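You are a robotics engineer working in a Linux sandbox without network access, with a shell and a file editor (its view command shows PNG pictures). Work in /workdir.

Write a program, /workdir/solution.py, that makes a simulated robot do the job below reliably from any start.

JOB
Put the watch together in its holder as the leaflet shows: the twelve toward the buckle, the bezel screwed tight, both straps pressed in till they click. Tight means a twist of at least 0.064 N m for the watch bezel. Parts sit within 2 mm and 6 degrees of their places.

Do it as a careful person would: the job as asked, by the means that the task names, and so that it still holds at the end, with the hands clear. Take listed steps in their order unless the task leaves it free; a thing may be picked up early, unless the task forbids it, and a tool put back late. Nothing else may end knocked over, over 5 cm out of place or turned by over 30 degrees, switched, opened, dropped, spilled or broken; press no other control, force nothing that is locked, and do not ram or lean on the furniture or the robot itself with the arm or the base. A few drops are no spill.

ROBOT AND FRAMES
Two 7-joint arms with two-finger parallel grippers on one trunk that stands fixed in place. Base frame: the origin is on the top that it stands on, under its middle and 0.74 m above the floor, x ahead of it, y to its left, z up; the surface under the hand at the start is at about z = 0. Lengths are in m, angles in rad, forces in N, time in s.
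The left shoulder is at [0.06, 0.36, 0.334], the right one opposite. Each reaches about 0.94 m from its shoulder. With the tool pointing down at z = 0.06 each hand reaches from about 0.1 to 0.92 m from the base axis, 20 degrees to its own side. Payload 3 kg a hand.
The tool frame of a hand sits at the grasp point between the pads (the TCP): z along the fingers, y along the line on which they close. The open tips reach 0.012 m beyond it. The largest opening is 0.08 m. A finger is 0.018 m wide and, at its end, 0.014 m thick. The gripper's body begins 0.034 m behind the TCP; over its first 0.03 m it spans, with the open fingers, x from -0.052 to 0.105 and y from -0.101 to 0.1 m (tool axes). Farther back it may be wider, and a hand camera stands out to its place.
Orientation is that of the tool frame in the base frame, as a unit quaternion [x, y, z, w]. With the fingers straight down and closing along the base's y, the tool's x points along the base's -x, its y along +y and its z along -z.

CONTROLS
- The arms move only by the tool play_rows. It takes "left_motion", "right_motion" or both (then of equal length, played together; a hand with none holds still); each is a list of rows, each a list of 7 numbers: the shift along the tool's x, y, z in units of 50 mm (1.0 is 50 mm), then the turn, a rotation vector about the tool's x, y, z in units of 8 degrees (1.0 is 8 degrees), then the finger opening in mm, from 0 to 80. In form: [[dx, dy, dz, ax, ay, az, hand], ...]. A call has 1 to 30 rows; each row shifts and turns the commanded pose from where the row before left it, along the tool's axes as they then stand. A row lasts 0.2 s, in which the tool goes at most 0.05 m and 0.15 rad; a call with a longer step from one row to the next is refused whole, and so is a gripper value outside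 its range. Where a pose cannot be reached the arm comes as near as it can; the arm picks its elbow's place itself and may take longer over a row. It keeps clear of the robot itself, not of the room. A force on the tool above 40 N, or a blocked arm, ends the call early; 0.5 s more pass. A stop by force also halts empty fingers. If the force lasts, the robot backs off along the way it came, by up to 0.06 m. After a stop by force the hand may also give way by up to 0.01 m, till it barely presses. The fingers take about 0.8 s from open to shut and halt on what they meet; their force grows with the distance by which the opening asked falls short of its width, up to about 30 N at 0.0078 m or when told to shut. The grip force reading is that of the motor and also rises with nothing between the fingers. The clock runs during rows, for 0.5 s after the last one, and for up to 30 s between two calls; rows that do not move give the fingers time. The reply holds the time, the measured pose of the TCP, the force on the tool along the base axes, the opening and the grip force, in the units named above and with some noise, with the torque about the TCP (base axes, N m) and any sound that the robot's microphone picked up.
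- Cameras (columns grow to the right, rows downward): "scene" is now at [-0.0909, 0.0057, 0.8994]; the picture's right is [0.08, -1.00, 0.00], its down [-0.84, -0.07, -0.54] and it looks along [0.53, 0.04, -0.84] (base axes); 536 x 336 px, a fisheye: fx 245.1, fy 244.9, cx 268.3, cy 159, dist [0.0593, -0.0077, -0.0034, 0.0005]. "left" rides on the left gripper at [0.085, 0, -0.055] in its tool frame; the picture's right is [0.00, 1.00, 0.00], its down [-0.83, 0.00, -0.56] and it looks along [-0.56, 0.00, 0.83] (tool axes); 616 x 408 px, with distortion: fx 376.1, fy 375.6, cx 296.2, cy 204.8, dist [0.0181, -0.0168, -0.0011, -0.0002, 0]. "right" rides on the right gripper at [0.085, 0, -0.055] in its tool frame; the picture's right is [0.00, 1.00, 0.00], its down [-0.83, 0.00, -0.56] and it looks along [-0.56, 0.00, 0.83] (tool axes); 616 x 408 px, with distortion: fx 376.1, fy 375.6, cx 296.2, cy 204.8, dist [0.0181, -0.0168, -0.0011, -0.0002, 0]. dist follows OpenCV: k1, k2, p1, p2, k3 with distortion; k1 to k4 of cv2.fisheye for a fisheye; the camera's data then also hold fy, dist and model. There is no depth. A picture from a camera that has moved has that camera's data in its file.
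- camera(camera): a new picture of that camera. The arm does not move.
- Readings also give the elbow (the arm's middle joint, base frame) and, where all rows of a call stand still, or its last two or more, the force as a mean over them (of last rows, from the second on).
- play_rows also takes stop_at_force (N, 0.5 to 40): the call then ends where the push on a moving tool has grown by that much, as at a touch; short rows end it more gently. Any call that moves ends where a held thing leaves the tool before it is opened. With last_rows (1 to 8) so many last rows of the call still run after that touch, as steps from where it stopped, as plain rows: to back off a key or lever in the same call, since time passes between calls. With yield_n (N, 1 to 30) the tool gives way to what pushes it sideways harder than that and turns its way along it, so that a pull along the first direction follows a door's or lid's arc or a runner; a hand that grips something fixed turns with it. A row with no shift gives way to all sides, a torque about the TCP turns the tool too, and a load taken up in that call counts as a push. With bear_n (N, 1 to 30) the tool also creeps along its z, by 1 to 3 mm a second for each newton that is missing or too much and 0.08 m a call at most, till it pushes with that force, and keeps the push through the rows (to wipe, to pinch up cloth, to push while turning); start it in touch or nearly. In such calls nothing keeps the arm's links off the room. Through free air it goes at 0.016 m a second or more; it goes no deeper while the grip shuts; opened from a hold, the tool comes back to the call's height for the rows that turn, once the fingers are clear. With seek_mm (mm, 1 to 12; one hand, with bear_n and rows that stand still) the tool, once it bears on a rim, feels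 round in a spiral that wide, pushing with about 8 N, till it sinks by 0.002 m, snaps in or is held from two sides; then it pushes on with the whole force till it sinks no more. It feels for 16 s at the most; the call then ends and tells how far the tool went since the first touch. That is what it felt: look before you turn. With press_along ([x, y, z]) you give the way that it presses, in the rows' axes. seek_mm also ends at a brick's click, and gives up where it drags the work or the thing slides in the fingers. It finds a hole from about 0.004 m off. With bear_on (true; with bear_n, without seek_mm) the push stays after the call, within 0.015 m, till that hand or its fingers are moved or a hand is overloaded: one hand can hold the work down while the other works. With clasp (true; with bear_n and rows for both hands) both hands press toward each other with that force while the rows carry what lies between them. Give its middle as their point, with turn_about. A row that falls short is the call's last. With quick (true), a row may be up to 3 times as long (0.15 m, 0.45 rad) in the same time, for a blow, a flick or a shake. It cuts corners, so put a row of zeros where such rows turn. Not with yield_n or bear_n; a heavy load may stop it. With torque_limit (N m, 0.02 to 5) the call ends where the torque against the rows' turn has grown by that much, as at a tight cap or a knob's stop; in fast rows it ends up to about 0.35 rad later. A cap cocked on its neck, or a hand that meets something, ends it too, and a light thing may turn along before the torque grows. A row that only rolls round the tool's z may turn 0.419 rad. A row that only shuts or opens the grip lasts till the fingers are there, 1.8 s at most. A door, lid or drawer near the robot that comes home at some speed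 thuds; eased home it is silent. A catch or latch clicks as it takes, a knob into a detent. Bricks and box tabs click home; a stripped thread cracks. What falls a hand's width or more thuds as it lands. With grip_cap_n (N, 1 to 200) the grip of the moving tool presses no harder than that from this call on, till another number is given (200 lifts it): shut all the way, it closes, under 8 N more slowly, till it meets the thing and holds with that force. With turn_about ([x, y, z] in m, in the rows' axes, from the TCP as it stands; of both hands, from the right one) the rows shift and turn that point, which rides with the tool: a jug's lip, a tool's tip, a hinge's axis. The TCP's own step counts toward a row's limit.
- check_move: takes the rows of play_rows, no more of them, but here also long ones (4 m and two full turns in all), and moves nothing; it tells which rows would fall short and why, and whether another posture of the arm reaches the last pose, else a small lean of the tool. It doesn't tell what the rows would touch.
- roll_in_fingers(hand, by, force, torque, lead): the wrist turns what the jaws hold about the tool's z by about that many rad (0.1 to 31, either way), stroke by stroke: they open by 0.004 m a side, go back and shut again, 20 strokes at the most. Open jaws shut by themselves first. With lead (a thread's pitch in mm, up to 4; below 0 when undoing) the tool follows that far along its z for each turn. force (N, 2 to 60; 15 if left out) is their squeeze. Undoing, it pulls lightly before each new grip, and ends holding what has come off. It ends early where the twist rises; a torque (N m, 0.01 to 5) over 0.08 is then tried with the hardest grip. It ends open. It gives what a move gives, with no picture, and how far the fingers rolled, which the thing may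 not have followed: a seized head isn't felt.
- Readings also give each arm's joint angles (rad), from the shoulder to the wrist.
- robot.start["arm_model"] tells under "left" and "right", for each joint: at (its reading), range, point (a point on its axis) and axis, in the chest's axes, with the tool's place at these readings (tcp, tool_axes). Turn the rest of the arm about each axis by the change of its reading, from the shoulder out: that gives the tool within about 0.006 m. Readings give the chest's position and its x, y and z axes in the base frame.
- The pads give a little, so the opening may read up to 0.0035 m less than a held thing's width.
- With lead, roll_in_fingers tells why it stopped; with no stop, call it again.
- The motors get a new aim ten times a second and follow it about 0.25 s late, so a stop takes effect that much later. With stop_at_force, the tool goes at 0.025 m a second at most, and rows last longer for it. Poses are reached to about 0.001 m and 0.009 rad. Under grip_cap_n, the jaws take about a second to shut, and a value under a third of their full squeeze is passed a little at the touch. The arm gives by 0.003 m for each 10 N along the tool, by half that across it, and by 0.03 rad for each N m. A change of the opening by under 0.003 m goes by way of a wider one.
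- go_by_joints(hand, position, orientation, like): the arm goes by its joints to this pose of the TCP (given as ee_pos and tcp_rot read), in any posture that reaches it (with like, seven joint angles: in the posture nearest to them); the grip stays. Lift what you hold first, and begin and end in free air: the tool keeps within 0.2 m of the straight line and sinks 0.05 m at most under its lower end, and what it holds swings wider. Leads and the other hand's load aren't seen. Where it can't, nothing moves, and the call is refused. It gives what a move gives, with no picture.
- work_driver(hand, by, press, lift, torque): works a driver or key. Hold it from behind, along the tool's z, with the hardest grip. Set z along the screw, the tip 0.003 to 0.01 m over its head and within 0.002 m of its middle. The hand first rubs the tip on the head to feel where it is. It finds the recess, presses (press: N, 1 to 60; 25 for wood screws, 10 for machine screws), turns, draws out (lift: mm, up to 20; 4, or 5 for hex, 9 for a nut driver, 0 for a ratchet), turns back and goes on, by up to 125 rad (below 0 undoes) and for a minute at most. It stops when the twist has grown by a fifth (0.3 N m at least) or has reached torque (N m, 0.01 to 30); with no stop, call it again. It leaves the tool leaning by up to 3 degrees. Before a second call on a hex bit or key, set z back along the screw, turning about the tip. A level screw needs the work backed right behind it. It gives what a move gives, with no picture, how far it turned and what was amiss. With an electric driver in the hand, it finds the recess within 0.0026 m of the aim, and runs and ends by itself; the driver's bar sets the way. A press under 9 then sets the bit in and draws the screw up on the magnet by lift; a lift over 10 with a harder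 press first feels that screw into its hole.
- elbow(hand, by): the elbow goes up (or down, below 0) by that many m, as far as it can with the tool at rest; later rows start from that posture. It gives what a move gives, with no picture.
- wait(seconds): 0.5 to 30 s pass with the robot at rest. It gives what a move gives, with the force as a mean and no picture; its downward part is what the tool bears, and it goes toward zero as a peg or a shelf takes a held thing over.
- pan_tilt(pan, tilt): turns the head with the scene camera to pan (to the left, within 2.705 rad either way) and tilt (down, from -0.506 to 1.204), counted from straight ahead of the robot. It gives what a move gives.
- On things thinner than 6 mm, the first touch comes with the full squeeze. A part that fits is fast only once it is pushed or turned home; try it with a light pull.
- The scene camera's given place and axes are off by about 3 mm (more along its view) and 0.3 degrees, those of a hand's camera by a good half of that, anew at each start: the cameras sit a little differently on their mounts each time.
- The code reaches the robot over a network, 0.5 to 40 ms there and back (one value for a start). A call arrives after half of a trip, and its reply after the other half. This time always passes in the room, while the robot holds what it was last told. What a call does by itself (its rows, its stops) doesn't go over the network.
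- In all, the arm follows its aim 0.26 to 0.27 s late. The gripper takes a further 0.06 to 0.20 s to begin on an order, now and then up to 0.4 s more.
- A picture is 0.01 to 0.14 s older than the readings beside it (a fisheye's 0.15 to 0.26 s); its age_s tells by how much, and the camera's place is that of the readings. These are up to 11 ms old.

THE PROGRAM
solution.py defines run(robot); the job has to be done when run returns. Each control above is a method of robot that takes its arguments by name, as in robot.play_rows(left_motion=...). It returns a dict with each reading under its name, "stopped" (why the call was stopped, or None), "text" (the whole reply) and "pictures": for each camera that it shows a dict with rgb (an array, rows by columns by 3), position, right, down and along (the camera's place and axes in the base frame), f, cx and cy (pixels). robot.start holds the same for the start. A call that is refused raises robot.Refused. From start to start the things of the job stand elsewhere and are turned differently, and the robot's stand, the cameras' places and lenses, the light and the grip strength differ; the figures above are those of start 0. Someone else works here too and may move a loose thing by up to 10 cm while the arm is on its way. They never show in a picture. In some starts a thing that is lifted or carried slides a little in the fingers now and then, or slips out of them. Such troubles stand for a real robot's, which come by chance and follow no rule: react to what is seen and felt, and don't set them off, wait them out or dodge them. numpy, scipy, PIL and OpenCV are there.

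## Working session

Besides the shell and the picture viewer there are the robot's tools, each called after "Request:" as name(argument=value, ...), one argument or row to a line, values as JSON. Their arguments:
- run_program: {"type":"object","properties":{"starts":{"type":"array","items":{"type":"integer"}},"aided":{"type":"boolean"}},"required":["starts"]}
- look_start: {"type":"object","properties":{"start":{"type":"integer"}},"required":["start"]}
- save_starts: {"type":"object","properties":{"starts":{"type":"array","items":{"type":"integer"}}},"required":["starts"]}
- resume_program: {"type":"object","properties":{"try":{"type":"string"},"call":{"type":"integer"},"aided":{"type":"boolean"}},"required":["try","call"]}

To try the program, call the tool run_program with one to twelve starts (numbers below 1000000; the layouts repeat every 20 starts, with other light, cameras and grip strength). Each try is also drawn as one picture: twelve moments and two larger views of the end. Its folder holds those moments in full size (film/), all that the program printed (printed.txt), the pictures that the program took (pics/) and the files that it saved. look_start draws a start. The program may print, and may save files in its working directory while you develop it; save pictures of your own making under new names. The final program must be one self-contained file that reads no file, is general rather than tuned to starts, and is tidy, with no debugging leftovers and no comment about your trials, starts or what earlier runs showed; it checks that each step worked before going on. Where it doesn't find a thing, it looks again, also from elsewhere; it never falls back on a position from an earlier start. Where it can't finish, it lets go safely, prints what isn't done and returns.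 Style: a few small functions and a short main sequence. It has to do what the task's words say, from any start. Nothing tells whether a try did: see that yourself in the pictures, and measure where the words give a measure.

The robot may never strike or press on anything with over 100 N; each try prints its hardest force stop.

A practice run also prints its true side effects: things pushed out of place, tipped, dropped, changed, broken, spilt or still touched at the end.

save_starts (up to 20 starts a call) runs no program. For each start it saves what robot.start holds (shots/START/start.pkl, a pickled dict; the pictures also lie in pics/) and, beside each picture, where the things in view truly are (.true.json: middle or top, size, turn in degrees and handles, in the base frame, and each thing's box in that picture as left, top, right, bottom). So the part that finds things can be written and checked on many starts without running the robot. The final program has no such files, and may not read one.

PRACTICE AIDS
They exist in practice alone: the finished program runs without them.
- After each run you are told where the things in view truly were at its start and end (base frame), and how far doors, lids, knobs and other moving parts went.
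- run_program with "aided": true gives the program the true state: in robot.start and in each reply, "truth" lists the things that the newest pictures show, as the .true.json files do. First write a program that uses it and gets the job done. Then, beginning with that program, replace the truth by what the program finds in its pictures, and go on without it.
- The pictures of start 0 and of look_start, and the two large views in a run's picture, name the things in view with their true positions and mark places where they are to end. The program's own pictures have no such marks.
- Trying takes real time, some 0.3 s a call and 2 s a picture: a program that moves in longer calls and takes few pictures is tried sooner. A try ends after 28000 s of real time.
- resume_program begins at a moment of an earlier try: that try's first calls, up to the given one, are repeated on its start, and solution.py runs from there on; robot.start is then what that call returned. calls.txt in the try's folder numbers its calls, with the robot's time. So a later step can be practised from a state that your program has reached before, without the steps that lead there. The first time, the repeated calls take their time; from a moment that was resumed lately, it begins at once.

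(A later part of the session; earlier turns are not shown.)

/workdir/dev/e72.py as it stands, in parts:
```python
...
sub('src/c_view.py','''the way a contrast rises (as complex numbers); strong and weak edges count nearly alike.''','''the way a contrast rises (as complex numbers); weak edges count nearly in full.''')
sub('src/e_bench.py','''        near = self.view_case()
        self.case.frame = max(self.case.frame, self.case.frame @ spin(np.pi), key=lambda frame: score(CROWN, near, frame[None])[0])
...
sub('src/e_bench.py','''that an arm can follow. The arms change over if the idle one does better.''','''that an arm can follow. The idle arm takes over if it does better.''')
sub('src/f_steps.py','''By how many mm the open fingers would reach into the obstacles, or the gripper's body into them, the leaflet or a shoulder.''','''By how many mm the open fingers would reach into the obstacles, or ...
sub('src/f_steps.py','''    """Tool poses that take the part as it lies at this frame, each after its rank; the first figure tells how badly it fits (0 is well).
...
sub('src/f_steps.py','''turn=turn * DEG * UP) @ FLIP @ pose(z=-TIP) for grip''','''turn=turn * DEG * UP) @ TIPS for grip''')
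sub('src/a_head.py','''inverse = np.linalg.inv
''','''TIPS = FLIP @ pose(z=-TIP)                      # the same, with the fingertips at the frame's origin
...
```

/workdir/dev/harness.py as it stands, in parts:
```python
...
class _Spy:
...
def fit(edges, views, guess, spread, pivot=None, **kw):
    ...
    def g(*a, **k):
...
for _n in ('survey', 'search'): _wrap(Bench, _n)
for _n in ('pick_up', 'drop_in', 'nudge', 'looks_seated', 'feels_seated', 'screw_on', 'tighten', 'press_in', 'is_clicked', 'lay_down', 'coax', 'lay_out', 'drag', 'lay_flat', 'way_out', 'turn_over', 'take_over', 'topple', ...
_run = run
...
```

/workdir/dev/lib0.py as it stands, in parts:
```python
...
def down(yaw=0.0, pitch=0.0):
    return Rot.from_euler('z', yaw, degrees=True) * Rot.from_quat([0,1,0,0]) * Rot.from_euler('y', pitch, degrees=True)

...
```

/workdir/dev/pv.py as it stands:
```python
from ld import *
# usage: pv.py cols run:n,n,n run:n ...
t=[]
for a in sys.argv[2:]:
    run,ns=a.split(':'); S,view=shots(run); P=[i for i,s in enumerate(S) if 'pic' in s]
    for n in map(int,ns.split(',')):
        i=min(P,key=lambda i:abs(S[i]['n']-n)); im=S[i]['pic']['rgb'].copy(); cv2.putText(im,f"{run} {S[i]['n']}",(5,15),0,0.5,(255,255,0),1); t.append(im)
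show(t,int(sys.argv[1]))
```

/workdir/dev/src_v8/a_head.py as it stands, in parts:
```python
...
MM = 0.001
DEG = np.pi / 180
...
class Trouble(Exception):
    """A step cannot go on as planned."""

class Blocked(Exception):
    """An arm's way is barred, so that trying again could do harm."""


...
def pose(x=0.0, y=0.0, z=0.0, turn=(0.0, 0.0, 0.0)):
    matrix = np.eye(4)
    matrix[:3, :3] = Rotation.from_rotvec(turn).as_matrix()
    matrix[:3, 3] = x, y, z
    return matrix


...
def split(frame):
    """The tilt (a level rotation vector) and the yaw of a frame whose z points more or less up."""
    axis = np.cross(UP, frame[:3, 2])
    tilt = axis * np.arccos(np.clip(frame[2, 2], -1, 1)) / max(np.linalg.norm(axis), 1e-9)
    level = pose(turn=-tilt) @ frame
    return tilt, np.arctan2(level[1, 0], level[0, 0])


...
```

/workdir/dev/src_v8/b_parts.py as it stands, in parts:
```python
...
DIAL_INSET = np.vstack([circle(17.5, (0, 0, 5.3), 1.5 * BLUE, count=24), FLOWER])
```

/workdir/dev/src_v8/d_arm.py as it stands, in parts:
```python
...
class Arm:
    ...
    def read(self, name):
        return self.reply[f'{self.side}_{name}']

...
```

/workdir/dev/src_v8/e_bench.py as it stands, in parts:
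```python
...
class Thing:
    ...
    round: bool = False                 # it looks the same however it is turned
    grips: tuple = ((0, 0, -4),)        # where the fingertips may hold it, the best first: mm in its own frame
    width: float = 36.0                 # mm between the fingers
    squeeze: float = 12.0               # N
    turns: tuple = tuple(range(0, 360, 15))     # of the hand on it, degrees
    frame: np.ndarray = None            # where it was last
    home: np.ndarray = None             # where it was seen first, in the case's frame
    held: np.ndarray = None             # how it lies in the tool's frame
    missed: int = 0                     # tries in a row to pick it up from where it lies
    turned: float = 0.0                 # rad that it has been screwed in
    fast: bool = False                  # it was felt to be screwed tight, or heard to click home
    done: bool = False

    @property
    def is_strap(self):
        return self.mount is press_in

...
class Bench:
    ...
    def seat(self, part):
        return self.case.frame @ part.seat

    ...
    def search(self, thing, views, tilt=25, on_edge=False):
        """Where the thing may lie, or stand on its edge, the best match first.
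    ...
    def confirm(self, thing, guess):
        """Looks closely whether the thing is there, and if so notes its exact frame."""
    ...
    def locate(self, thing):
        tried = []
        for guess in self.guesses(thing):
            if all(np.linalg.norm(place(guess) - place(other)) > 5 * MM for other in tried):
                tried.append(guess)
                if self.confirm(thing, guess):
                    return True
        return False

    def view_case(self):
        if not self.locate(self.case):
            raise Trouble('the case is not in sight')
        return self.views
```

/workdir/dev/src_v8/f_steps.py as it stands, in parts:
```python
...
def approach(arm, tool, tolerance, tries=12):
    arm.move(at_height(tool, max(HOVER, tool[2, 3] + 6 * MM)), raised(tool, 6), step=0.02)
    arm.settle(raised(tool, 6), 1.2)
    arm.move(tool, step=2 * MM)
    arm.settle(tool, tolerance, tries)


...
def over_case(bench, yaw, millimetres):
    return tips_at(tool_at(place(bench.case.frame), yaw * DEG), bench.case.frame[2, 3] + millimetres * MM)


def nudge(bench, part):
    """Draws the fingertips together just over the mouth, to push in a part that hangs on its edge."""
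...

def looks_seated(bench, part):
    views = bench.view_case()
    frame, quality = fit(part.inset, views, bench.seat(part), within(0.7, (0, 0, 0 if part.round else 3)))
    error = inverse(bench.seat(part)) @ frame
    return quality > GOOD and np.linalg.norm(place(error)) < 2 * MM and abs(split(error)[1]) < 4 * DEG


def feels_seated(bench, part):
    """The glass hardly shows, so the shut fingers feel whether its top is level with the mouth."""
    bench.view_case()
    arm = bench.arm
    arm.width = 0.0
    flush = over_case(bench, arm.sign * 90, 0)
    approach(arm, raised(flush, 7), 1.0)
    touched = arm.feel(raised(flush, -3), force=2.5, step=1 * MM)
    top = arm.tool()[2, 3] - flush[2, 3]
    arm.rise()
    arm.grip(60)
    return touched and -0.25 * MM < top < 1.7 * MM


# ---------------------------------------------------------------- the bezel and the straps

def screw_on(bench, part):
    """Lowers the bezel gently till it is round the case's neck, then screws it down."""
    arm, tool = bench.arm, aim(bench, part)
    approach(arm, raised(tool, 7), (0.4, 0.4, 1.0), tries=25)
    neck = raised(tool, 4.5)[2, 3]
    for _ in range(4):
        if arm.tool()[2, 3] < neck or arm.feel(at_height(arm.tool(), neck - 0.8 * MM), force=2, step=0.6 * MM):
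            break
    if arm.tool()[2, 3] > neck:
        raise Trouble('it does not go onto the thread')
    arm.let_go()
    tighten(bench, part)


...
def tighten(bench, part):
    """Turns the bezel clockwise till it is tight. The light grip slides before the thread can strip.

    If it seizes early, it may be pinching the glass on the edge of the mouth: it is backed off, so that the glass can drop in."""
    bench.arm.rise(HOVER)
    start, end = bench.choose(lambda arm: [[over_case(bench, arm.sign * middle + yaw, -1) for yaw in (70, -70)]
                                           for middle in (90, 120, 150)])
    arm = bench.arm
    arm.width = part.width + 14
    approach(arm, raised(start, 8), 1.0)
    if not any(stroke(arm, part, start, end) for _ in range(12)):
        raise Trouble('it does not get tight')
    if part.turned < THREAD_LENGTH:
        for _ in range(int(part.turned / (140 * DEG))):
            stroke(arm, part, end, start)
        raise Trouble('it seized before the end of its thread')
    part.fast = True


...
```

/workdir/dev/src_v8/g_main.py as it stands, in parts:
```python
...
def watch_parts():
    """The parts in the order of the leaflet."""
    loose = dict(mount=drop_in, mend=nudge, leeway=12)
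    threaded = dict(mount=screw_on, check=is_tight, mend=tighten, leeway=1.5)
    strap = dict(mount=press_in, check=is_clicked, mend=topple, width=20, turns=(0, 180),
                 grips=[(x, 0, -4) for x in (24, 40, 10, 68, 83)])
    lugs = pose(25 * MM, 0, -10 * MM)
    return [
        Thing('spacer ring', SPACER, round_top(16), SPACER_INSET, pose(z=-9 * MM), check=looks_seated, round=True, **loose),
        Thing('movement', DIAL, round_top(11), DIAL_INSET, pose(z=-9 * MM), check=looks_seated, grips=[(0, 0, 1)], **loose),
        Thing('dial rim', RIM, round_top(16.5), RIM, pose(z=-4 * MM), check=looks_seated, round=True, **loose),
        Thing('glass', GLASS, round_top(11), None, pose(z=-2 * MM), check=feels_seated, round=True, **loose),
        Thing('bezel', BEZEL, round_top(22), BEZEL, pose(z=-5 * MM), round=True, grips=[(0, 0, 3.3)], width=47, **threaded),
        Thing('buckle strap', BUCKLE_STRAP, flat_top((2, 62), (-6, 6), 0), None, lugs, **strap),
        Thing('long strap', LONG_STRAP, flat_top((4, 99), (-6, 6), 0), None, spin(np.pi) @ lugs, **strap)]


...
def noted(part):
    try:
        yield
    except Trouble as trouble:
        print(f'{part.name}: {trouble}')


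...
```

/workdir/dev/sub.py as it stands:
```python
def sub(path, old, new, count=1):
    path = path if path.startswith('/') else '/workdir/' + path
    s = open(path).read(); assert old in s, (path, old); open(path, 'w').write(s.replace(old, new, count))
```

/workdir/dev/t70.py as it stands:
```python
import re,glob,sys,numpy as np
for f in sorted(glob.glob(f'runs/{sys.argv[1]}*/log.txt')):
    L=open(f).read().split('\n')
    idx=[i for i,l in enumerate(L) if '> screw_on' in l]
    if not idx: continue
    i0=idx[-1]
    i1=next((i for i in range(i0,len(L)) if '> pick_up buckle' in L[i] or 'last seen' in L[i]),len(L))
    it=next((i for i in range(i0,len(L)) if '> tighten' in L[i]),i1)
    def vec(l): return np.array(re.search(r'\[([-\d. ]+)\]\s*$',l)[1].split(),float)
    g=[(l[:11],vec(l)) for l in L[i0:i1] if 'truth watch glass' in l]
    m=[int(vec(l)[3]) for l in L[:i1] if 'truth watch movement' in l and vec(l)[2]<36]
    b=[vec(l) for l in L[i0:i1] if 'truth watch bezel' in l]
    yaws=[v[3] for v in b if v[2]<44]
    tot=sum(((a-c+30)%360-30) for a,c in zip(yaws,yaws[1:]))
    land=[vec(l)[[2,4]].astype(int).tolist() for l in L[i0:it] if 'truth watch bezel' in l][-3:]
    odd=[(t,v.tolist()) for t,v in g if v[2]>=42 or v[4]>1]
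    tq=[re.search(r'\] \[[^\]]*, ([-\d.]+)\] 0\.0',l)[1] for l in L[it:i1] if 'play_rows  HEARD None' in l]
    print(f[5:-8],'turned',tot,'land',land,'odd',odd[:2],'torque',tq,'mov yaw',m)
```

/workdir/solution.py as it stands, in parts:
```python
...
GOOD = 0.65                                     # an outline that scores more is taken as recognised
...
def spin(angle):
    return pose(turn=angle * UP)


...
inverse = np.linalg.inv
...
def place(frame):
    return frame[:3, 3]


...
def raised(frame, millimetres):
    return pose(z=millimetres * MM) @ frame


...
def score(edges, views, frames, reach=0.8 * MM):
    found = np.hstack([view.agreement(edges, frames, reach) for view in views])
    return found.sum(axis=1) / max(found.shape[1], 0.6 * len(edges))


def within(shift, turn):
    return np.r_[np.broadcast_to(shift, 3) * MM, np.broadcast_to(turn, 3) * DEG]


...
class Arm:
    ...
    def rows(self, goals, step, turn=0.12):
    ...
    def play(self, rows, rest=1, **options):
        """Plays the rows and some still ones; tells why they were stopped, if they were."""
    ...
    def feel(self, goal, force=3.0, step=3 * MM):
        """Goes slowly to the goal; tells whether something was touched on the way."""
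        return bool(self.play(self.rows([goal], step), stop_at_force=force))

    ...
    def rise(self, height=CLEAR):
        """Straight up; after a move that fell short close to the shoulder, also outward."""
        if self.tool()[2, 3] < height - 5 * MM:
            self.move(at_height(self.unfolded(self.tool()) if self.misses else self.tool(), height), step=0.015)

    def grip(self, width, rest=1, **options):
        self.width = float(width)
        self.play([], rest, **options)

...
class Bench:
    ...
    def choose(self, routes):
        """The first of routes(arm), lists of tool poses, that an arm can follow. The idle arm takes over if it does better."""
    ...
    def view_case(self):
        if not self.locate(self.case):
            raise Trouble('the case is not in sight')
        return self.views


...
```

```bash
cd /workdir; python - <<'EOF'
import re,glob
# how the bezel landing went: arm, settle calls and errors, per try
for f in sorted(glob.glob('runs/07[0-3]*/log.txt')):
    L=open(f).read().split('\n')
    for i,l in enumerate(L):
        if '> screw_on' in l:
            j=next((j for j in range(i+1,len(L)) if '] > ' in L[j]),len(L))
            s=[re.sub(r'\s+',' ',x[11:]) for x in L[i:j] if ' settle ' in x or ' feel ' in x]
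            if len(s)>2: print(f[5:-8], s[1][:100],'|',len(s)-2, s[-1][s[-1].index('err'):])
EOF
```

```text
070_start222  settle left 3 calls, err [ 0.3 0.1 -0.5] at [237.8 0.8 58.8 -0.7 0.7 -90.5]  | 1 err [ 0.9 0.3 1.1] at [238.1 1.7 53.9 -0.7 0.6 -90.5] True
070_start223  settle right 0 calls, err [ 0.3 0. -0.4] at [188.1 99.6 58.8 -0.2 0.2 89.8]  | 1 err [-0.1 -0.3 -0.2] at [188.4 99.7 55.3 -0.2 0.2 89.8] 
070_start224  settle left 5 calls, err [-0.2 -0.3 -0.4] at [137.5 49.3 58.5 -0.5 0.6 -90.2]  | 2 err [-0.2 -1.2 -0.8] at [136.9 49.1 55.6 -0.5 0.6 -90.2] 
070_start225  settle left 1 calls, err [-0.1 -0.2 0.1] at [137.9 50.2 58.4 -0. -0. -90.3]  | 1 err [-0.7 0. 0.6] at [137.9 49.5 54.6 -0. -0. -90.3] 
070_start226  settle left 0 calls, err [ 0.2 0.2 -0.2] at [188.3 50. 58.9 0.1 0.1 -90.4]  | 1 err [ 0.5 0.5 1. ] at [188.8 50.5 54.4 0.1 0.2 -90.4] True
070_start227  settle left 25 calls, err [ 0.2 -0.4 -0.8] at [237.4 -0.3 59.9 -1.2 -0.1 -90. ]  | 1 err [ 0.6 0.7 1.4] at [238.1 0.3 54.4 -1.1 -0.1 -90. ] 
070_start229  settle left 4 calls, err [ 0.1 0.3 -0.9] at [238.5 49.2 59.4 0.2 1. -90. ]  | 1 err [-0. 0.3 0.3] at [238.8 49.2 54.9 0.2 1. -90. ] 
070_start230  settle right 3 calls, err [-0.3 0.2 -0.9] at [ 237.5 149.3 59.2 0.1 0.2 89.8]  | 1 err [-0.2 -1. -0.3] at [ 238.5 149.5 55.3 0.1 0.2 89.8] 
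070_start231  settle right 0 calls, err [ 0.1 0.3 -0.2] at [237.6 99.7 59. -0.2 0.1 90.1]  | 1 err [-0.1 0.3 0.1] at [237.3 99.8 55.4 -0.2 0.1 90.1] 
070_start232  settle left 9 calls, err [ 0. -0.3 0.1] at [238. -0.1 58.4 -1. -0. -89.7]  | 1 err [-0.2 -0.1 -0.1] at [237.9 -0.3 55.3 -1. -0. -89.7] 
070_start235  settle right 0 calls, err [ 0.1 -0.1 -0.6] at [238.3 149.3 58.3 -0.5 -0.2 90.2]  | 1 err [-0. 1. 0.6] at [237.3 149.3 53.8 -0.5 -0.2 90.2] 
070_start239  settle left 2 calls, err [-0.2 -0.3 -0.2] at [187.9 -0.7 58.3 -1.1 -0. -89.6]  | 1 err [ 0. 0. 0.3] at [187.9 -0.7 54.5 -1.1 -0. -89.6] 
071_start240  settle left 3 calls, err [ 0.3 0.4 0.3] at [238.4 0.4 58.1 0.4 0.7 -89.7]  | 1 err [ 0.1 -0. -0.4] at [238.4 0.5 55.5 0.4 0.7 -89.7] 
071_start241  settle left 1 calls, err [ 0.4 0.1 0.2] at [238.2 0.1 58.2 -0.1 0.2 -89.9]  | 1 err [-0.4 0.5 -0.4] at [238.7 -0.3 55.5 -0.1 0.2 -89.9] 
071_start243  settle right 2 calls, err [ 0.1 -0. 0.6] at [187.9 99.5 58.2 0.2 -0.3 89.5]  | 1 err [-1. 0. 0.3] at [187.9 100.5 55.2 0.2 -0.3 89.5] 
071_start244  settle left 2 calls, err [ 0.1 -0.2 0.4] at [137.8 50.2 58.1 -0.2 -0. -89.8]  | 1 err [-0.4 -0.2 0.2] at [137.6 49.8 55. -0.2 -0. -89.8] 
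071_start246  settle left 3 calls, err [-0.1 -0.2 -0.5] at [186.9 50.4 58.6 -6.2 -0.6 -90.6]  | 2 err [ 0.7 0.7 1.1] at [187.7 50.9 53.7 -6.2 -0.6 -90.6] 
071_start248  settle right 1 calls, err [ 0. 0. -0.5] at [238.1 100.2 58.6 -0.2 0.3 89.7]  | 1 err [-0.7 0.2 -0.4] at [237.9 100.9 55.2 -0.2 0.3 89.7] 
071_start249  settle left 1 calls, err [-0.1 0.1 -0.3] at [237.6 49. 58.4 0.2 0. -89.5]  | 1 err [-0.9 0.1 -0.1] at [237.7 48.1 54.9 0.2 0. -89.5] 
071_start254  settle right 1 calls, err [-0.3 -0.2 0.4] at [238.3 200.3 57.9 -0.4 -0.4 89.7]  | 1 err [ 0.9 0.4 0.2] at [237.9 199.4 54.8 -0.4 -0.4 89.7] 
071_start256  settle left 5 calls, err [ 0.3 0.2 -0.3] at [236.4 0.7 58.6 1.2 0.4 -90.3]  | 1 err [ 0.1 -0.1 0.3] at [236.3 0.8 54.7 1.2 0.4 -90.3] 
071_start258  settle left 1 calls, err [ 0.3 -0.1 -0.1] at [187.9 48.9 58. 0.6 -0.5 -90.2]  | 1 err [ 0. 0. -0.5] at [187.9 48.9 55.1 0.6 -0.5 -90.2] 
071_start259  settle left 0 calls, err [ 0.1 0.4 -0.3] at [189. 2.3 58.4 -1.1 -0.1 -90.3]  | 1 err [ 0.1 -0.4 -0. ] at [188.6 2.4 54.8 -1.1 -0.1 -90.2] 
073_start312  settle left 2 calls, err [-0.2 -0.2 0.5] at [237.9 0.2 57.7 -0.5 0.5 -89.8]  | 1 err [-0.5 -0.4 -0.4] at [237.5 -0.3 55.3 -0.4 0.4 -89.8] 
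073_start313  settle left 0 calls, err [-0.1 -0.4 0.6] at [237.9 1. 57.6 0.6 0.8 -90.2]  | 1 err [ 0. -0.2 -0.4] at [237.7 1. 55.3 0.6 0.8 -90.2] 
073_start314  settle right 4 calls, err [-0.2 -0.2 0.4] at [238.3 199.1 58.3 1. -0.2 89.8]  | 1 err [ 0.9 -0.4 -0.4] at [238.7 198.2 55.7 1. -0.2 89.8] 
073_start315  settle right 0 calls, err [ 0.2 0.1 -0.1] at [ 238.1 149.3 59. 0.3 0.2 89.9]  | 1 err [ 0. -0.1 0.1] at [ 238.2 149.3 55.5 0.3 0.2 89.9] 
073_start316  settle left 0 calls, err [-0.1 -0.2 0.5] at [237.6 0.5 57.7 0.2 -1. -90.4]  | 1 err [ 0.2 -1. -0.6] at [236.6 0.7 55.5 0.2 -1. -90.3] 
073_start317  settle left 4 calls, err [-0.3 0.4 0.7] at [238.5 49.3 57.6 0.3 0. -89.8]  | 1 err [ 0.1 -1.1 -0.5] at [237.4 49.4 55.6 0.3 0. -89.8] 
073_start318  settle left 0 calls, err [ 0.4 -0.2 -0.6] at [187.4 49.1 59.1 0.4 -0.2 -90. ]  | 1 err [-0.3 0. -0.1] at [187.4 48.8 55.3 0.4 -0.2 -90. ] 
073_start319  settle left 0 calls, err [ 0.1 0.1 0. ] at [188.3 0.4 58. -0.4 0.1 -90.5]  | 1 err [-0.5 0.5 -0.7] at [188.8 -0.1 55.4 -0.4 0.1 -90.5] 
073_start320  settle left 0 calls, err [-0.2 0.2 -0.1] at [238.1 0.2 58.2 -0.6 0.2 -90.6]  | 1 err [-0.6 0.1 0.4] at [238.2 -0.4 54.4 -0.6 0.2 -90.6] 
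073_start324  settle left 0 calls, err [ 0.1 0. -0.3] at [138.7 49.2 58. -1.1 -0.4 -90.2]  | 1 err [ 0.5 0.1 -1.1] at [138.8 49.7 55.5 -1.1 -0.4 -90.2] True
073_start327  settle left 1 calls, err [ 0.1 0. 0.3] at [238.2 -1.1 57.9 -0.9 -0.2 -90.2]  | 1 err [ 0.8 0.3 0.4] at [238.5 -0.3 54.5 -0.9 -0.2 -90.2] True
073_start337  settle left 2 calls, err [ 0.2 0.2 -0.3] at [238.4 50. 58.5 -1.2 -0.1 -90.2]  | 1 err [ 0.1 -0. 1.1] at [238.4 50.1 53.8 -1.2 0.1 -90.2] 
```

```bash
cd /workdir/dev; cat > e73.py <<'EOF'
from sub import sub
sub('src/f_steps.py','''    """Lowers the bezel gently till it is round the case's neck, then screws it down."""''',
'''    """Lowers the bezel gently onto the case's neck and screws it down. Lifted from there, it would take the case along."""''')
sub('src/f_steps.py','''    if arm.tool()[2, 3] > neck:
        raise Trouble('it does not go onto the thread')
''','')
sub('src/f_steps.py','''        raise Trouble('it does not get tight')
''','''        raise Trouble('it does not get tight')
    part.frame = bench.seat(part)
''')
sub('src/a_head.py','''class Blocked(Exception):
    """An arm's way is barred, so that trying again could do harm."""''','''class Hopeless(Exception):
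    """Trying again would be of no use, or could do harm."""''')
sub('src/e_bench.py','''    missed: int = 0 ''','''    unseen: int = 0                     # searches in a row that did not find it
    missed: int = 0 ''')
sub('src/e_bench.py','''                if self.confirm(thing, guess):
                    return True
        return False
''','''                if self.confirm(thing, guess):
                    thing.unseen = 0
                    return True
        thing.unseen += 1
        if thing.unseen > 4:
            raise Hopeless(f'the {thing.name} cannot be found')
        return False
''')
EOF
python e73.py; cd ..; sed -i 's/\bBlocked\b/Hopeless/g' src/*.py dev/exp_slip1.py; grep -n Hopeless src/*.py
cat > dev/exp_off.py <<'EOF'

# ======== experiment: the bezel lands off centre and 2 mm early; no straps
_T0, _play, _aim, _assemble = _time.time(), Arm.play, aim, assemble
def _play2(self, *a, **k):
    if _time.time() - _T0 > 1000: raise Hopeless('experiment timed out')
    return _play(self, *a, **k)
Arm.play = _play2
def aim(bench, part):
    tool = _aim(bench, part)
    if part.name == 'bezel' and 'off' not in _ST:
        rnd = np.random.default_rng(int(bench.robot.start['pictures']['scene']['rgb'].sum()))
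        r, a = rnd.uniform(0.8, 2.4), rnd.uniform(0, 6.28)
        _ST['off'] = 1
        print('OFF', round(r, 1), round(a / DEG))
        return pose(r * np.cos(a) * MM, r * np.sin(a) * MM, -1 * MM) @ tool
    return tool
def assemble(bench, part):
    if part.is_strap: part.done = True
    else: _assemble(bench, part)
EOF
./build.sh; cat dev/exp_off.py >> solution.py
```

```text
src/a_head.py:37:class Hopeless(Exception):
src/d_arm.py:133:            raise Hopeless(f'the {self.side} arm ran into something ({self.reply["stopped"]})')
src/e_bench.py:215:            raise Hopeless(f'the {thing.name} cannot be found')
src/g_main.py:71:    except (Trouble, Hopeless, robot.Refused) as trouble:
src/g_main.py:77:    except (Trouble, Hopeless, robot.Refused) as trouble:
1252 solution.py
```

Request:
run_program(
  starts=[204,224,244,205,201,203,206,210,219,214],
  aided=true,
)

```text
start 204: the program ran to its end; ended at 301 s after 223 calls; force stops 0; side effects: none; picture: runs/074_start204/film.png
truly, at the start (base frame, m): watch movement middle [0.203, 0.15, 0.026], turned -115.0 degrees; watch bezel middle [0.143, -0.118, 0.027], turned -90.0 degrees; buckle strap middle [0.267, -0.063, 0.024], turned -90.0 degrees; long watch strap middle [0.267, 0.161, 0.023], turned -90.0 degrees; watch leaflet middle [0.436, 0.111, 0.133], turned -83.0 degrees
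truly, at the end (base frame, m): watch movement middle [0.138, 0.049, 0.034], turned -91.0 degrees; dial rim middle [0.138, 0.049, 0.038], turned -92.0 degrees; watch glass middle [0.138, 0.049, 0.04], turned -90.0 degrees; watch bezel middle [0.138, 0.049, 0.04], turned -91.0 degrees; buckle strap middle [0.267, -0.063, 0.024], turned -90.0 degrees; long watch strap middle [0.267, 0.161, 0.023], turned -90.0 degrees
bezel: it slipped out of the fingers
OFF 2.0 88
The watch is together.
calls 223 robot s 301 real s 610

start 224: the program ran to its end; ended at 314 s after 232 calls; force stops 0; side effects: none; picture: runs/074_start224/film.png
truly, at the start (base frame, m): watch movement middle [0.203, 0.15, 0.026], turned -115.0 degrees; watch bezel middle [0.143, -0.118, 0.027], turned -90.0 degrees; buckle strap middle [0.267, -0.063, 0.024], turned -90.0 degrees; long watch strap middle [0.267, 0.161, 0.023], turned -90.0 degrees; watch leaflet middle [0.436, 0.111, 0.133], turned -83.0 degrees; watch board middle [0.188, 0.05, 0.018], turned -90.0 degrees; open watch case middle [0.136, 0.05, 0.035], turned -90.0 degrees
truly, at the end (base frame, m): watch movement middle [0.138, 0.05, 0.034], turned -92.0 degrees; dial rim middle [0.138, 0.05, 0.038], turned -93.0 degrees; watch glass middle [0.138, 0.05, 0.04], turned -91.0 degrees; watch bezel middle [0.138, 0.05, 0.04], turned -90.0 degrees; buckle strap middle [0.267, -0.063, 0.024], turned -90.0 degrees; long watch strap middle [0.267, 0.161, 0.023], turned -90.0 degrees
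OFF 1.7 273
The watch is together.
calls 232 robot s 314 real s 604

start 244: the program ran to its end; ended at 307 s after 229 calls; force stops 0; side effects: none; picture: runs/074_start244/film.png
truly, at the start (base frame, m): watch movement middle [0.203, 0.15, 0.026], turned -115.0 degrees; watch bezel middle [0.143, -0.118, 0.027], turned -90.0 degrees; buckle strap middle [0.267, -0.063, 0.024], turned -90.0 degrees; long watch strap middle [0.267, 0.161, 0.023], turned -90.0 degrees; watch leaflet middle [0.436, 0.111, 0.133], turned -83.0 degrees
truly, at the end (base frame, m): watch movement middle [0.138, 0.049, 0.034], turned -90.0 degrees; dial rim middle [0.138, 0.049, 0.038], turned -91.0 degrees; watch glass middle [0.138, 0.049, 0.04], turned -91.0 degrees; watch bezel middle [0.138, 0.05, 0.04], turned -91.0 degrees; buckle strap middle [0.267, -0.063, 0.024], turned -90.0 degrees; long watch strap middle [0.267, 0.161, 0.023], turned -90.0 degrees
OFF 1.2 350
The watch is together.
calls 229 robot s 307 real s 624

start 205: the program ran to its end; ended at 323 s after 238 calls; force stops 0; side effects: none; picture: runs/074_start205/film.png
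truly, at the start (base frame, m): watch movement middle [0.203, 0.15, 0.026], turned -115.0 degrees; watch bezel middle [0.143, -0.118, 0.027], turned -90.0 degrees; buckle strap middle [0.267, -0.063, 0.024], turned -90.0 degrees; long watch strap middle [0.267, 0.161, 0.023], turned -90.0 degrees; watch leaflet middle [0.451, 0.04, 0.133], turned -99.0 degrees; watch board middle [0.188, 0.05, 0.018], turned -90.0 degrees; open watch case middle [0.136, 0.05, 0.035], turned -90.0 degrees
truly, at the end (base frame, m): watch movement middle [0.138, 0.049, 0.034], turned -89.0 degrees; dial rim middle [0.138, 0.049, 0.038], turned -89.0 degrees; watch glass middle [0.138, 0.049, 0.04], turned -88.0 degrees; watch bezel middle [0.138, 0.05, 0.04], turned -89.0 degrees; buckle strap middle [0.267, -0.063, 0.024], turned -90.0 degrees; long watch strap middle [0.267, 0.161, 0.023], turned -90.0 degrees
OFF 0.9 270
The watch is together.
calls 238 robot s 323 real s 610

start 201: the program ran to its end; ended at 292 s after 213 calls; force stops 0; side effects: none; picture: runs/074_start201/film.png
truly, at the start (base frame, m): watch movement middle [0.303, 0.1, 0.026], turned -115.0 degrees; watch bezel middle [0.243, -0.168, 0.027], turned -90.0 degrees; buckle strap middle [0.367, -0.113, 0.024], turned -90.0 degrees; long watch strap middle [0.367, 0.111, 0.023], turned -90.0 degrees; watch leaflet middle [0.527, -0.091, 0.133], turned -89.0 degrees; cloth basket middle [0.423, -0.5, 0.04], turned -90.0 degrees; purple display cloth middle [0.487, -0.548, 0.034]; pink polishing cloth middle [0.341, -0.484, 0.04]
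truly, at the end (base frame, m): watch movement middle [0.238, 0.0, 0.034], turned -91.0 degrees; dial rim middle [0.238, 0.0, 0.038], turned -91.0 degrees; watch glass middle [0.238, 0.0, 0.04], turned -92.0 degrees; watch bezel middle [0.238, 0.0, 0.04], turned -91.0 degrees; buckle strap middle [0.367, -0.113, 0.024], turned -90.0 degrees; long watch strap middle [0.367, 0.111, 0.023], turned -90.0 degrees
OFF 1.1 272
The watch is together.
calls 213 robot s 292 real s 560

start 203: the program ran to its end; ended at 311 s after 236 calls; force stops 0; side effects: none; picture: runs/074_start203/film.png
truly, at the start (base frame, m): watch movement middle [0.253, 0.2, 0.026], turned -115.0 degrees; watch bezel middle [0.193, -0.068, 0.027], turned -90.0 degrees; buckle strap middle [0.317, -0.013, 0.024], turned -90.0 degrees; long watch strap middle [0.317, 0.211, 0.023], turned -90.0 degrees; watch leaflet middle [0.473, 0.01, 0.133], turned -87.0 degrees; watch board middle [0.238, 0.1, 0.018], turned -90.0 degrees; open watch case middle [0.186, 0.1, 0.035], turned -90.0 degrees
truly, at the end (base frame, m): watch bezel middle [0.188, 0.099, 0.04], turned -91.0 degrees; buckle strap middle [0.317, -0.013, 0.024], turned -90.0 degrees; long watch strap middle [0.317, 0.211, 0.023], turned -90.0 degrees
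OFF 0.9 80
The watch is together.
calls 236 robot s 311 real s 586

start 206: the program ran to its end; ended at 303 s after 237 calls; force stops 0; side effects: none; picture: runs/074_start206/film.png
truly, at the start (base frame, m): watch movement middle [0.253, 0.15, 0.026], turned -115.0 degrees; watch bezel middle [0.193, -0.118, 0.027], turned -90.0 degrees; buckle strap middle [0.317, -0.063, 0.024], turned -90.0 degrees; long watch strap middle [0.317, 0.161, 0.023], turned -90.0 degrees; watch leaflet middle [0.524, 0.062, 0.133], turned -89.0 degrees
truly, at the end (base frame, m): watch movement middle [0.188, 0.05, 0.034], turned -92.0 degrees; dial rim middle [0.188, 0.05, 0.038], turned -92.0 degrees; watch glass middle [0.188, 0.049, 0.04], turned -87.0 degrees; watch bezel middle [0.188, 0.05, 0.04], turned -91.0 degrees; buckle strap middle [0.317, -0.063, 0.024], turned -90.0 degrees; long watch strap middle [0.317, 0.161, 0.023], turned -90.0 degrees
OFF 1.4 359
The watch is together.
calls 237 robot s 303 real s 587

start 210: the program ran to its end; ended at 297 s after 231 calls; force stops 0; side effects: none; picture: runs/074_start210/film.png
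truly, at the start (base frame, m): watch movement middle [0.303, 0.25, 0.026], turned -115.0 degrees; watch bezel middle [0.243, -0.018, 0.027], turned -90.0 degrees; buckle strap middle [0.367, 0.037, 0.024], turned -90.0 degrees; long watch strap middle [0.367, 0.261, 0.023], turned -90.0 degrees; watch leaflet middle [0.558, 0.08, 0.133], turned -83.0 degrees; open watch case middle [0.236, 0.15, 0.035], turned -90.0 degrees; watch board middle [0.288, 0.15, 0.018], turned -90.0 degrees
truly, at the end (base frame, m): watch movement middle [0.238, 0.149, 0.034], turned -91.0 degrees; watch bezel middle [0.238, 0.15, 0.04], turned -90.0 degrees; buckle strap middle [0.367, 0.037, 0.024], turned -90.0 degrees; long watch strap middle [0.367, 0.261, 0.023], turned -90.0 degrees
OFF 1.8 11
The watch is together.
calls 231 robot s 297 real s 615

start 219: the program ran to its end; ended at 295 s after 221 calls; force stops 0; side effects: none; picture: runs/074_start219/film.png
truly, at the start (base frame, m): watch movement middle [0.253, 0.1, 0.026], turned -115.0 degrees; watch bezel middle [0.193, -0.168, 0.027], turned -90.0 degrees; buckle strap middle [0.317, -0.113, 0.024], turned -90.0 degrees; long watch strap middle [0.317, 0.111, 0.023], turned -90.0 degrees; watch leaflet middle [0.501, -0.048, 0.133], turned -98.0 degrees; watch board middle [0.238, 0.0, 0.018], turned -90.0 degrees; open watch case middle [0.186, 0.0, 0.035], turned -90.0 degrees; cloth basket middle [0.373, -0.5, 0.04], turned -90.0 degrees; pink polishing cloth middle [0.291, -0.484, 0.04]
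truly, at the end (base frame, m): watch movement middle [0.188, 0.0, 0.034], turned -91.0 degrees; dial rim middle [0.188, 0.0, 0.038], turned -91.0 degrees; watch glass middle [0.188, 0.0, 0.04], turned -92.0 degrees; watch bezel middle [0.188, 0.0, 0.04], turned -90.0 degrees; buckle strap middle [0.317, -0.113, 0.024], turned -90.0 degrees; long watch strap middle [0.317, 0.111, 0.023], turned -90.0 degrees
OFF 1.3 220
The watch is together.
calls 221 robot s 295 real s 589

start 214: the program ran to its end; ended at 652 s after 526 calls; force stops 0; side effects: none; picture: runs/074_start214/film.png
truly, at the start (base frame, m): watch movement middle [0.303, 0.3, 0.026], turned -115.0 degrees; watch bezel middle [0.243, 0.032, 0.027], turned -90.0 degrees; buckle strap middle [0.367, 0.087, 0.024], turned -90.0 degrees; long watch strap middle [0.367, 0.311, 0.023], turned -90.0 degrees; watch leaflet middle [0.53, 0.145, 0.133], turned -86.0 degrees; watch board middle [0.288, 0.2, 0.018], turned -90.0 degrees; open watch case middle [0.236, 0.2, 0.035], turned -90.0 degrees
truly, at the end (base frame, m): watch movement middle [0.238, 0.2, 0.035], turned -85.0 degrees; dial rim middle [0.303, 0.1, 0.024], turned -90.0 degrees; watch glass middle [0.313, 0.2, 0.024], turned -90.0 degrees; watch bezel middle [0.243, 0.032, 0.027], turned -90.0 degrees; buckle strap middle [0.367, 0.087, 0.024], turned -90.0 degrees; long watch strap middle [0.367, 0.311, 0.023], turned -90.0 degrees; open watch case middle [0.236, 0.2, 0.035], turned -90.0 degrees; watch board middle [0.288, 0.2, 0.018], turned -90.0 degrees; watch leaflet middle [0.53, 0.145, 0.133], turned -86.0 degrees
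movement: the right hand did not get where it should (None)
Stopped: experiment timed out.
The hand could not be drawn back: experiment timed out.
Not done: movement, dial rim, glass, bezel, buckle strap, long strap.
calls 526 robot s 652 real s 1002
```

```bash
cd /workdir; awk '/> pick_up movement/{f=1} f' runs/074_start214/log.txt | cut -c1-210 | head -48; grep "fit DIAL_INSET" runs/074_start214/log.txt | cut -c1-150; python dev/t70.py 074 | cut -c1-220
```

```text
[ 68   70s] > pick_up movement
[ 71   72s]   fit DIAL [ 303.   300.2   22.6    0.4    0.3 -115. ] q=0.96 moved [-0.1 -0.1 -0. ] [-0.   0.  -0.1] q0=0.95
[ 72   75s]     feel right 1 calls, err [-1.2 -1.9 -1.3] at [305.3 301.2  36.9  -0.2  -0.1  80. ] 
[ 74   77s]     settle right 2 calls, err [-0.7 -0.4 -0.4] at [303.7 301.   36.   -0.2  -0.1  80. ] 
[ 75   79s]     grip 0 0.0354 10.1 [-0.3, 0.5, 0.1] [0.01, -0.02, 0.02] right [ 0.5  1.2  1.   1.4 -1.1  1.1  0.3]
[ 76   80s]         truth watch movement [ 303.  301.   36. -115.    1.]
[ 76   80s]     feel right 1 calls, err [-0.8  0.5 -0.5] at [303.3 301.9  46.4  -0.2  -0.1  80. ] 
[ 76   80s] > drop_in movement
[ 77   82s]         truth watch movement [ 303.  301.   66. -115.    0.]
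[ 78   84s]         truth watch movement [238. 197.  64. -86.   1.]
[ 79   84s]   fit CASE [238.  199.7  41.1   0.    0.  -89.9] q=0.82 moved [-0.   0.1  0. ] [ 0.   0.   0.1] q0=0.82
[ 79   84s]   fit DIAL IN HAND q=0.80 moved [ 0.5 -0.1 -0.7] [ 1.8  2.1 -1.4] q0=0.77
[ 80   85s]         truth watch movement [237. 199.  54. -86.   1.]
[ 80   85s]     settle right 0 calls, err [-0.   0.9 -0.2] at [237.  200.2  63.9  -0.2  -0.7 105. ] 
[ 81   87s]         truth watch movement [239. 200.  47. -86.   1.]
[ 82   88s]     settle right 1 calls, err [-0.1  0.1  0.7] at [237.8 200.5  57.   -0.2  -0.7 105. ] 
[ 83   89s]         truth watch movement [239. 201.  44. -86.   1.]
[ 83   89s]     feel right 1 calls, err [-1.4 -0.7  0.1] at [238.2 201.9  54.6  -0.2  -0.7 105. ] 
[ 84   90s]         truth watch movement [239. 199.  44. -86.   1.]
[ 84   90s]     settle right 1 calls, err [ 0.7 -0.5  0.4] at [238.6 199.9  54.3  -0.2  -0.7 105. ] 
[ 85   91s]         truth watch movement [238. 200.  35. -85.   0.]
[ 85   91s]     grip 48.0 0.048 0.0 [-0.3, -0.5, -0.1] [0.0, 0.0, 0.0] right [ 0.3  1.1  1.1  2.  -1.2  1.   0.1]
[ 86   92s] > looks_seated movement
[ 92   95s]   fit CASE [238.1 199.5  41.2   0.    0.  -90. ] q=0.93 moved [ 0.1 -0.   0.1] [ 0.  0.  0.] q0=0.94
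[ 92   95s]   fit DIAL_INSET [237.8 200.   32.1   0.    0.  -85.1] q=0.88 moved [-0.3  0.4 -0.1] [ 0.   0.   4.9] q0=0.74
[ 92   95s] < looks_seated False
[ 92   95s] > nudge movement
[ 97   98s]   fit CASE [238.2 199.7  41.    0.    0.  -90. ] q=0.93 moved [ 0.1  0.2 -0.2] [ 0.  0.  0.] q0=0.93
[ 99  102s]     settle right 1 calls, err [-0.3 -0.4 -0.3] at [ 238.7  199.6   70.5    0.1    0.    44.9] 
[100  103s]     settle right 0 calls, err [ 0.5 -0.1  0.2] at [ 237.9  199.2   64.     0.1    0.    44.9] 
[101  105s]     feel right 1 calls, err [-0.  -0.6  1.2] at [238.6 199.3  53.   -0.4  -0.   44.9] 
[103  107s]     settle right 2 calls, err [-0.8 -0.1 -0.4] at [238.8 200.2  54.6  -0.4  -0.   44.9] 
[104  110s]     grip 36 0.0351 0.1 [0.4, -0.6, -0.1] [-0.02, -0.01, 0.02] right [ 0.3  1.   1.   2.  -1.1  0.9  1.1]
[105  111s]     grip 50 0.05 0.0 [-0.6, -1.3, 1.0] [0.0, 0.02, 0.0] right [ 0.3  1.   1.   2.  -1.1  0.9  1.1]
[108  117s]     settle right 1 calls, err [-0.3 -1.   0.7] at [238.7 200.6  69.5  -0.1  -0.2 135.1] 
[109  119s]     settle right 0 calls, err [-0.6  0.7 -0.2] at [ 237.3  199.6   64.4    0.4    0.3  135.1] 
[110  121s]     feel right 1 calls, err [ 0.3  0.7 -0.1] at [237.9 199.   54.3  -0.1  -0.2 135.1] 
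[110  121s]     settle right 0 calls, err [ 0.3  0.7 -0.1] at [237.9 199.   54.3  -0.1  -0.2 135.1] 
[111  124s]     grip 36 0.0355 0.1 [0.8, 0.4, 0.8] [0.0, 0.0, 0.0] right [ 0.2  1.1  1.1  2.  -1.3  1.  -0.4]
[112  125s]     grip 50 0.0506 0.1 [0.0, -0.1, 0.6] [0.05, 0.02, 0.0] right [ 0.2  1.1  1.1  2.  -1.3  1.  -0.4]
[113  126s] > looks_seated movement
[118  130s]   fit CASE [238.  199.7  41.1   0.    0.  -90. ] q=0.93 moved [-0.2 -0.   0.1] [ 0.  0. -0.] q0=0.92
[118  130s]   fit DIAL_INSET [237.7 200.1  32.    0.    0.  -85.1] q=0.88 moved [-0.3  0.5 -0.1] [ 0.   0.   4.9] q0=0.75
[118  130s] < looks_seated False
[118  130s] > survey
[124  137s] > search movement
[124  137s] < search [303.8 100.2  20.4   0.3  -0.4 168.9] [ 241.4  215.9   33.6   14.     8.    64. ]
[129  144s]   fit DIAL [ 302.8  100.6   11.8    9.2    1.   171.1] q=0.40 moved [-1.1  0.4 -8.6] [ 8.9  1.2  2.2] q0=0.12
[ 92   95s]   fit DIAL_INSET [237.8 200.   32.1   0.    0.  -85.1] q=0.88 moved [-0.3  0.4 -0.1] [ 0.   0.   4.9] q0=0.74
[118  130s]   fit DIAL_INSET [237.7 200.1  32.    0.    0.  -85.1] q=0.88 moved [-0.3  0.5 -0.1] [ 0.   0.   4.9] q0=0.75
[221  257s]   fit DIAL_INSET [237.6 200.1  32.2   0.    0.  -85.2] q=0.89 moved [-0.3  0.4 -0.1] [ 0.   0.   4.9] q0=0.74
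[287  336s]   fit DIAL_INSET [237.9 200.1  32.    0.    0.  -85.2] q=0.92 moved [-0.3  0.5 -0.2] [ 0.   0.   4.9] q0=0.78
[378  457s]   fit DIAL_INSET [237.8 200.4  31.6   0.    0.  -84.9] q=0.92 moved [-0.2  0.5 -0.2] [ 0.   0.   5.2] q0=0.77
[461  574s]   fit DIAL_INSET [237.8 200.3  31.6   0.    0.  -85.1] q=0.92 moved [-0.3  0.5 -0.2] [ 0.  0.  5.] q0=0.77
074_start201 turned 722.0 land [[51, 0], [47, 0], [42, 1]] odd [] torque ['0.15'] mov yaw [-90]
074_start203 turned 721.0 land [[51, 0], [46, 0], [42, 1]] odd [] torque ['0.07'] mov yaw [-115, -90, -88, -90]
074_start204 turned 721.0 land [[52, 1], [46, 2], [42, 0]] odd [] torque ['0.18'] mov yaw [-91, -89, -91]
074_start205 turned 720.0 land [[46, 1], [44, 3], [42, 0]] odd [('[165  193s]', [139.0, 49.0, 42.0, -91.0, 3.0])] torque ['0.05'] mov yaw [-90, -90, -88, -88]
074_start206 turned 721.0 land [[46, 1], [46, 1], [42, 0]] odd [] torque ['0.12'] mov yaw [-89, -91, -93]
074_start210 turned 722.0 land [[47, 0], [45, 1], [42, 0]] odd [] torque ['0.1'] mov yaw [-115, -89, -91, -89, -91]
074_start219 turned 721.0 land [[46, 1], [44, 0], [42, 0]] odd [] torque ['0.12'] mov yaw [-115, -90]
074_start224 turned 720.0 land [[45, 1], [47, 1], [43, 1]] odd [] torque ['0.12'] mov yaw [-90, -92, -90, -92]
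074_start244 turned 720.0 land [[52, 0], [45, 0], [43, 1]] odd [] torque ['0.03'] mov yaw [-89, -91, -89, -91]
```

```bash
cd /workdir; python - <<'EOF'
import re,glob,numpy as np
out=[]
for f in sorted(glob.glob('runs/0[67]*/log.txt')):
    L=open(f).read().split('\n'); g=None
    for l in L:
        if 'truth watch movement' in l: g=np.array(re.search(r'\[([-\d. ]+)\]\s*$',l)[1].split(),float)
        m=re.search(r'fit DIAL_INSET \[(.*?)\] q=([\d.]+) moved \[.*?\] \[(.*?)\]',l)
        if m and float(m[2])>0.65 and g is not None:
            out.append((float(m[3].split()[2]), g[3]+90)); break
o=np.array(out); print(len(o),'measured',np.sort(o[:,0]));print('true',np.sort(o[:,1])); print('diff',(o[:,0]-o[:,1]).mean(),(o[:,0]-o[:,1]).std(), np.polyfit(o[:,1],o[:,0],1))
EOF
cd dev; python pv.py 2 074_start214:100,104
```

```text
82 measured [-3.4 -0.8 -0.8 -0.7 -0.7 -0.4 -0.3 -0.3 -0.3 -0.2 -0.2 -0.2 -0.1 -0.1
  0.  -0.  -0.   0.   0.1  0.1  0.1  0.2  0.2  0.2  0.3  0.3  0.3  0.3
  0.3  0.4  0.4  0.5  0.6  0.6  0.6  0.6  0.6  0.6  0.6  0.7  0.7  0.7
  0.7  0.7  0.8  0.8  0.9  0.9  1.   1.   1.   1.   1.1  1.1  1.1  1.1
  1.1  1.1  1.1  1.2  1.2  1.2  1.2  1.2  1.3  1.4  1.4  1.5  1.5  1.5
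  1.6  1.9  2.   2.   2.1  2.2  2.5  2.7  2.8  2.9  2.9  4.9]
true [-4. -1. -1. -1. -1. -1. -1. -1. -1. -1. -1. -1. -1. -1. -1. -1. -1.  0.
  0.  0.  0.  0.  0.  0.  0.  0.  0.  0.  0.  0.  0.  0.  0.  0.  0.  0.
  0.  0.  0.  0.  0.  0.  0.  0.  0.  0.  0.  0.  0.  0.  0.  1.  1.  1.
  1.  1.  1.  1.  1.  1.  1.  1.  1.  1.  1.  1.  1.  1.  1.  1.  1.  1.
  1.  1.  1.  1.  2.  2.  2.  2.  3.  5.]
diff 0.5134146341463415 0.591352768126782 [0.81419657 0.56099844]
```

View /workdir/pics/z.png

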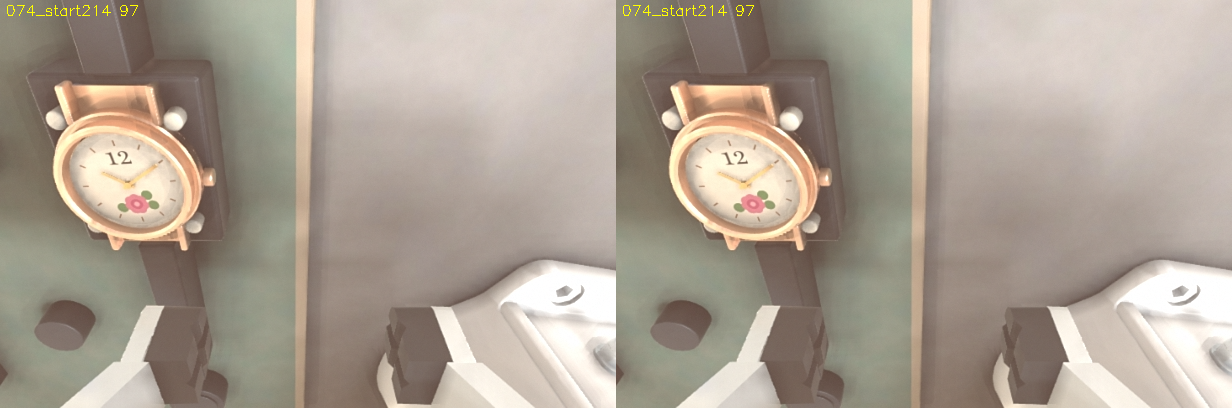

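```bash
cd /workdir/dev; cat > e74.py <<'EOF'
from sub import sub
sub('src/f_steps.py','''def looks_seated(bench, part):
    views = bench.view_case()
    frame, quality = fit(part.inset, views, bench.seat(part), within(0.7, (0, 0, 0 if part.round else 3)))
    error = inverse(bench.seat(part)) @ frame
    return quality > GOOD and np.linalg.norm(place(error)) < 2 * MM and abs(split(error)[1]) < 4 * DEG
''','''def looks_seated(bench, part):
    """Whether the part shows in its seat, however it is turned; if so, its frame is noted."""
    views = bench.view_case()
    guesses = np.array([bench.seat(part) @ spin(yaw * DEG) for yaw in range(0, 1 if part.round else 360, 4)])
    guess = guesses[score(part.inset, views, guesses).argmax()]
    frame, quality = fit(part.inset, views, guess, within(0.7, (0, 0, 0 if part.round else 3)))
    seated = quality > GOOD and np.linalg.norm(place(frame) - place(guess)) < 2 * MM
    if seated:
        part.frame = frame
    return seated


def skew(bench, part):
    return split(inverse(bench.seat(part)) @ part.frame)[1] / DEG


def looks_straight(bench, part):
    """Asks for a good margin at first, as screwing the bezel on may turn the part a little."""
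    return looks_seated(bench, part) and abs(skew(bench, part)) < (2.5 if part.missed < 5 else 5.0)


def straighten(bench, part):
    """Turns a part that lies askew in its seat, under a light touch of the shut fingertips."""
    if not looks_seated(bench, part):
        return nudge(bench, part)
    turn = np.clip(skew(bench, part), -90, 90)
    start, _ = bench.choose(lambda arm: [[over_case(bench, arm.sign * 90 + yaw, 3) for yaw in (turn / 2, -turn / 2)]])
    arm = bench.arm
    arm.width = 0.0
    approach(arm, start, (0.5, 0.5, 1.0))
    arm.feel(raised(start, -10), force=2, step=1 * MM)
    arm.play([], rest=2, bear_n=2)
    arm.play(arm.rows([arm.tool() @ spin(turn * DEG)], step=MM, turn=0.05), bear_n=2)
    arm.rise()
    arm.grip(60)
''')
sub('src/g_main.py','''    loose = dict(mount=drop_in, mend=nudge, leeway=12)
''','''    loose = dict(mount=drop_in, mend=nudge, leeway=12, round=True)
    facing = dict(mount=drop_in, check=looks_straight, mend=straighten, leeway=12)
''')
sub('src/g_main.py','''check=looks_seated, grips=[(0, 0, 1)], **loose),''','''grips=[(0, 0, 1)], **facing),''')
EOF
python e74.py; cd ..; sed -i 's/, round=True, \*\*loose)/, **loose)/' src/g_main.py; sed -n 5,22p src/g_main.py
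sed -i "s/'topple', 'shove')/'topple', 'shove', 'straighten')/" dev/harness.py
cat > dev/exp_skew.py <<'EOF'

# ======== experiment: the movement is put in askew; only spacer and movement
_T0, _play, _aim, _assemble = _time.time(), Arm.play, aim, assemble
def _play2(self, *a, **k):
    if _time.time() - _T0 > 480: raise Hopeless('experiment timed out')
    return _play(self, *a, **k)
Arm.play = _play2
def aim(bench, part):
    tool = _aim(bench, part)
    if part.name == 'movement':
        rnd = np.random.default_rng(int(bench.robot.start['pictures']['scene']['rgb'].sum()))
        a = rnd.choice([-4, 4, -6, 6, -12, 12, 30, -50])
        print('SKEW', a)
        return bench.seat(part) @ spin(a * DEG) @ inverse(part.held)
    return tool
def assemble(bench, part):
    if part.name in ('spacer ring', 'movement'): _assemble(bench, part)
    else: part.done = True
EOF
./build.sh; cat dev/exp_skew.py >> solution.py
```

```text
def watch_parts():
    """The parts in the order of the leaflet."""
    loose = dict(mount=drop_in, mend=nudge, leeway=12, round=True)
    facing = dict(mount=drop_in, check=looks_straight, mend=straighten, leeway=12)
    threaded = dict(mount=screw_on, check=is_tight, mend=tighten, leeway=1.5)
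    strap = dict(mount=press_in, check=is_clicked, mend=topple, width=20, turns=(0, 180),
                 grips=[(x, 0, -4) for x in (24, 40, 10, 68, 83)])
    lugs = pose(25 * MM, 0, -10 * MM)
    return [
        Thing('spacer ring', SPACER, round_top(16), SPACER_INSET, pose(z=-9 * MM), check=looks_seated, **loose),
        Thing('movement', DIAL, round_top(11), DIAL_INSET, pose(z=-9 * MM), grips=[(0, 0, 1)], **facing),
        Thing('dial rim', RIM, round_top(16.5), RIM, pose(z=-4 * MM), check=looks_seated, **loose),
        Thing('glass', GLASS, round_top(11), None, pose(z=-2 * MM), check=feels_seated, **loose),
        Thing('bezel', BEZEL, round_top(22), BEZEL, pose(z=-5 * MM), round=True, grips=[(0, 0, 3.3)], width=47, **threaded),
        Thing('buckle strap', BUCKLE_STRAP, flat_top((2, 62), (-6, 6), 0), None, lugs, **strap),
        Thing('long strap', LONG_STRAP, flat_top((4, 99), (-6, 6), 0), None, spin(np.pi) @ lugs, **strap)]


1283 solution.py
```

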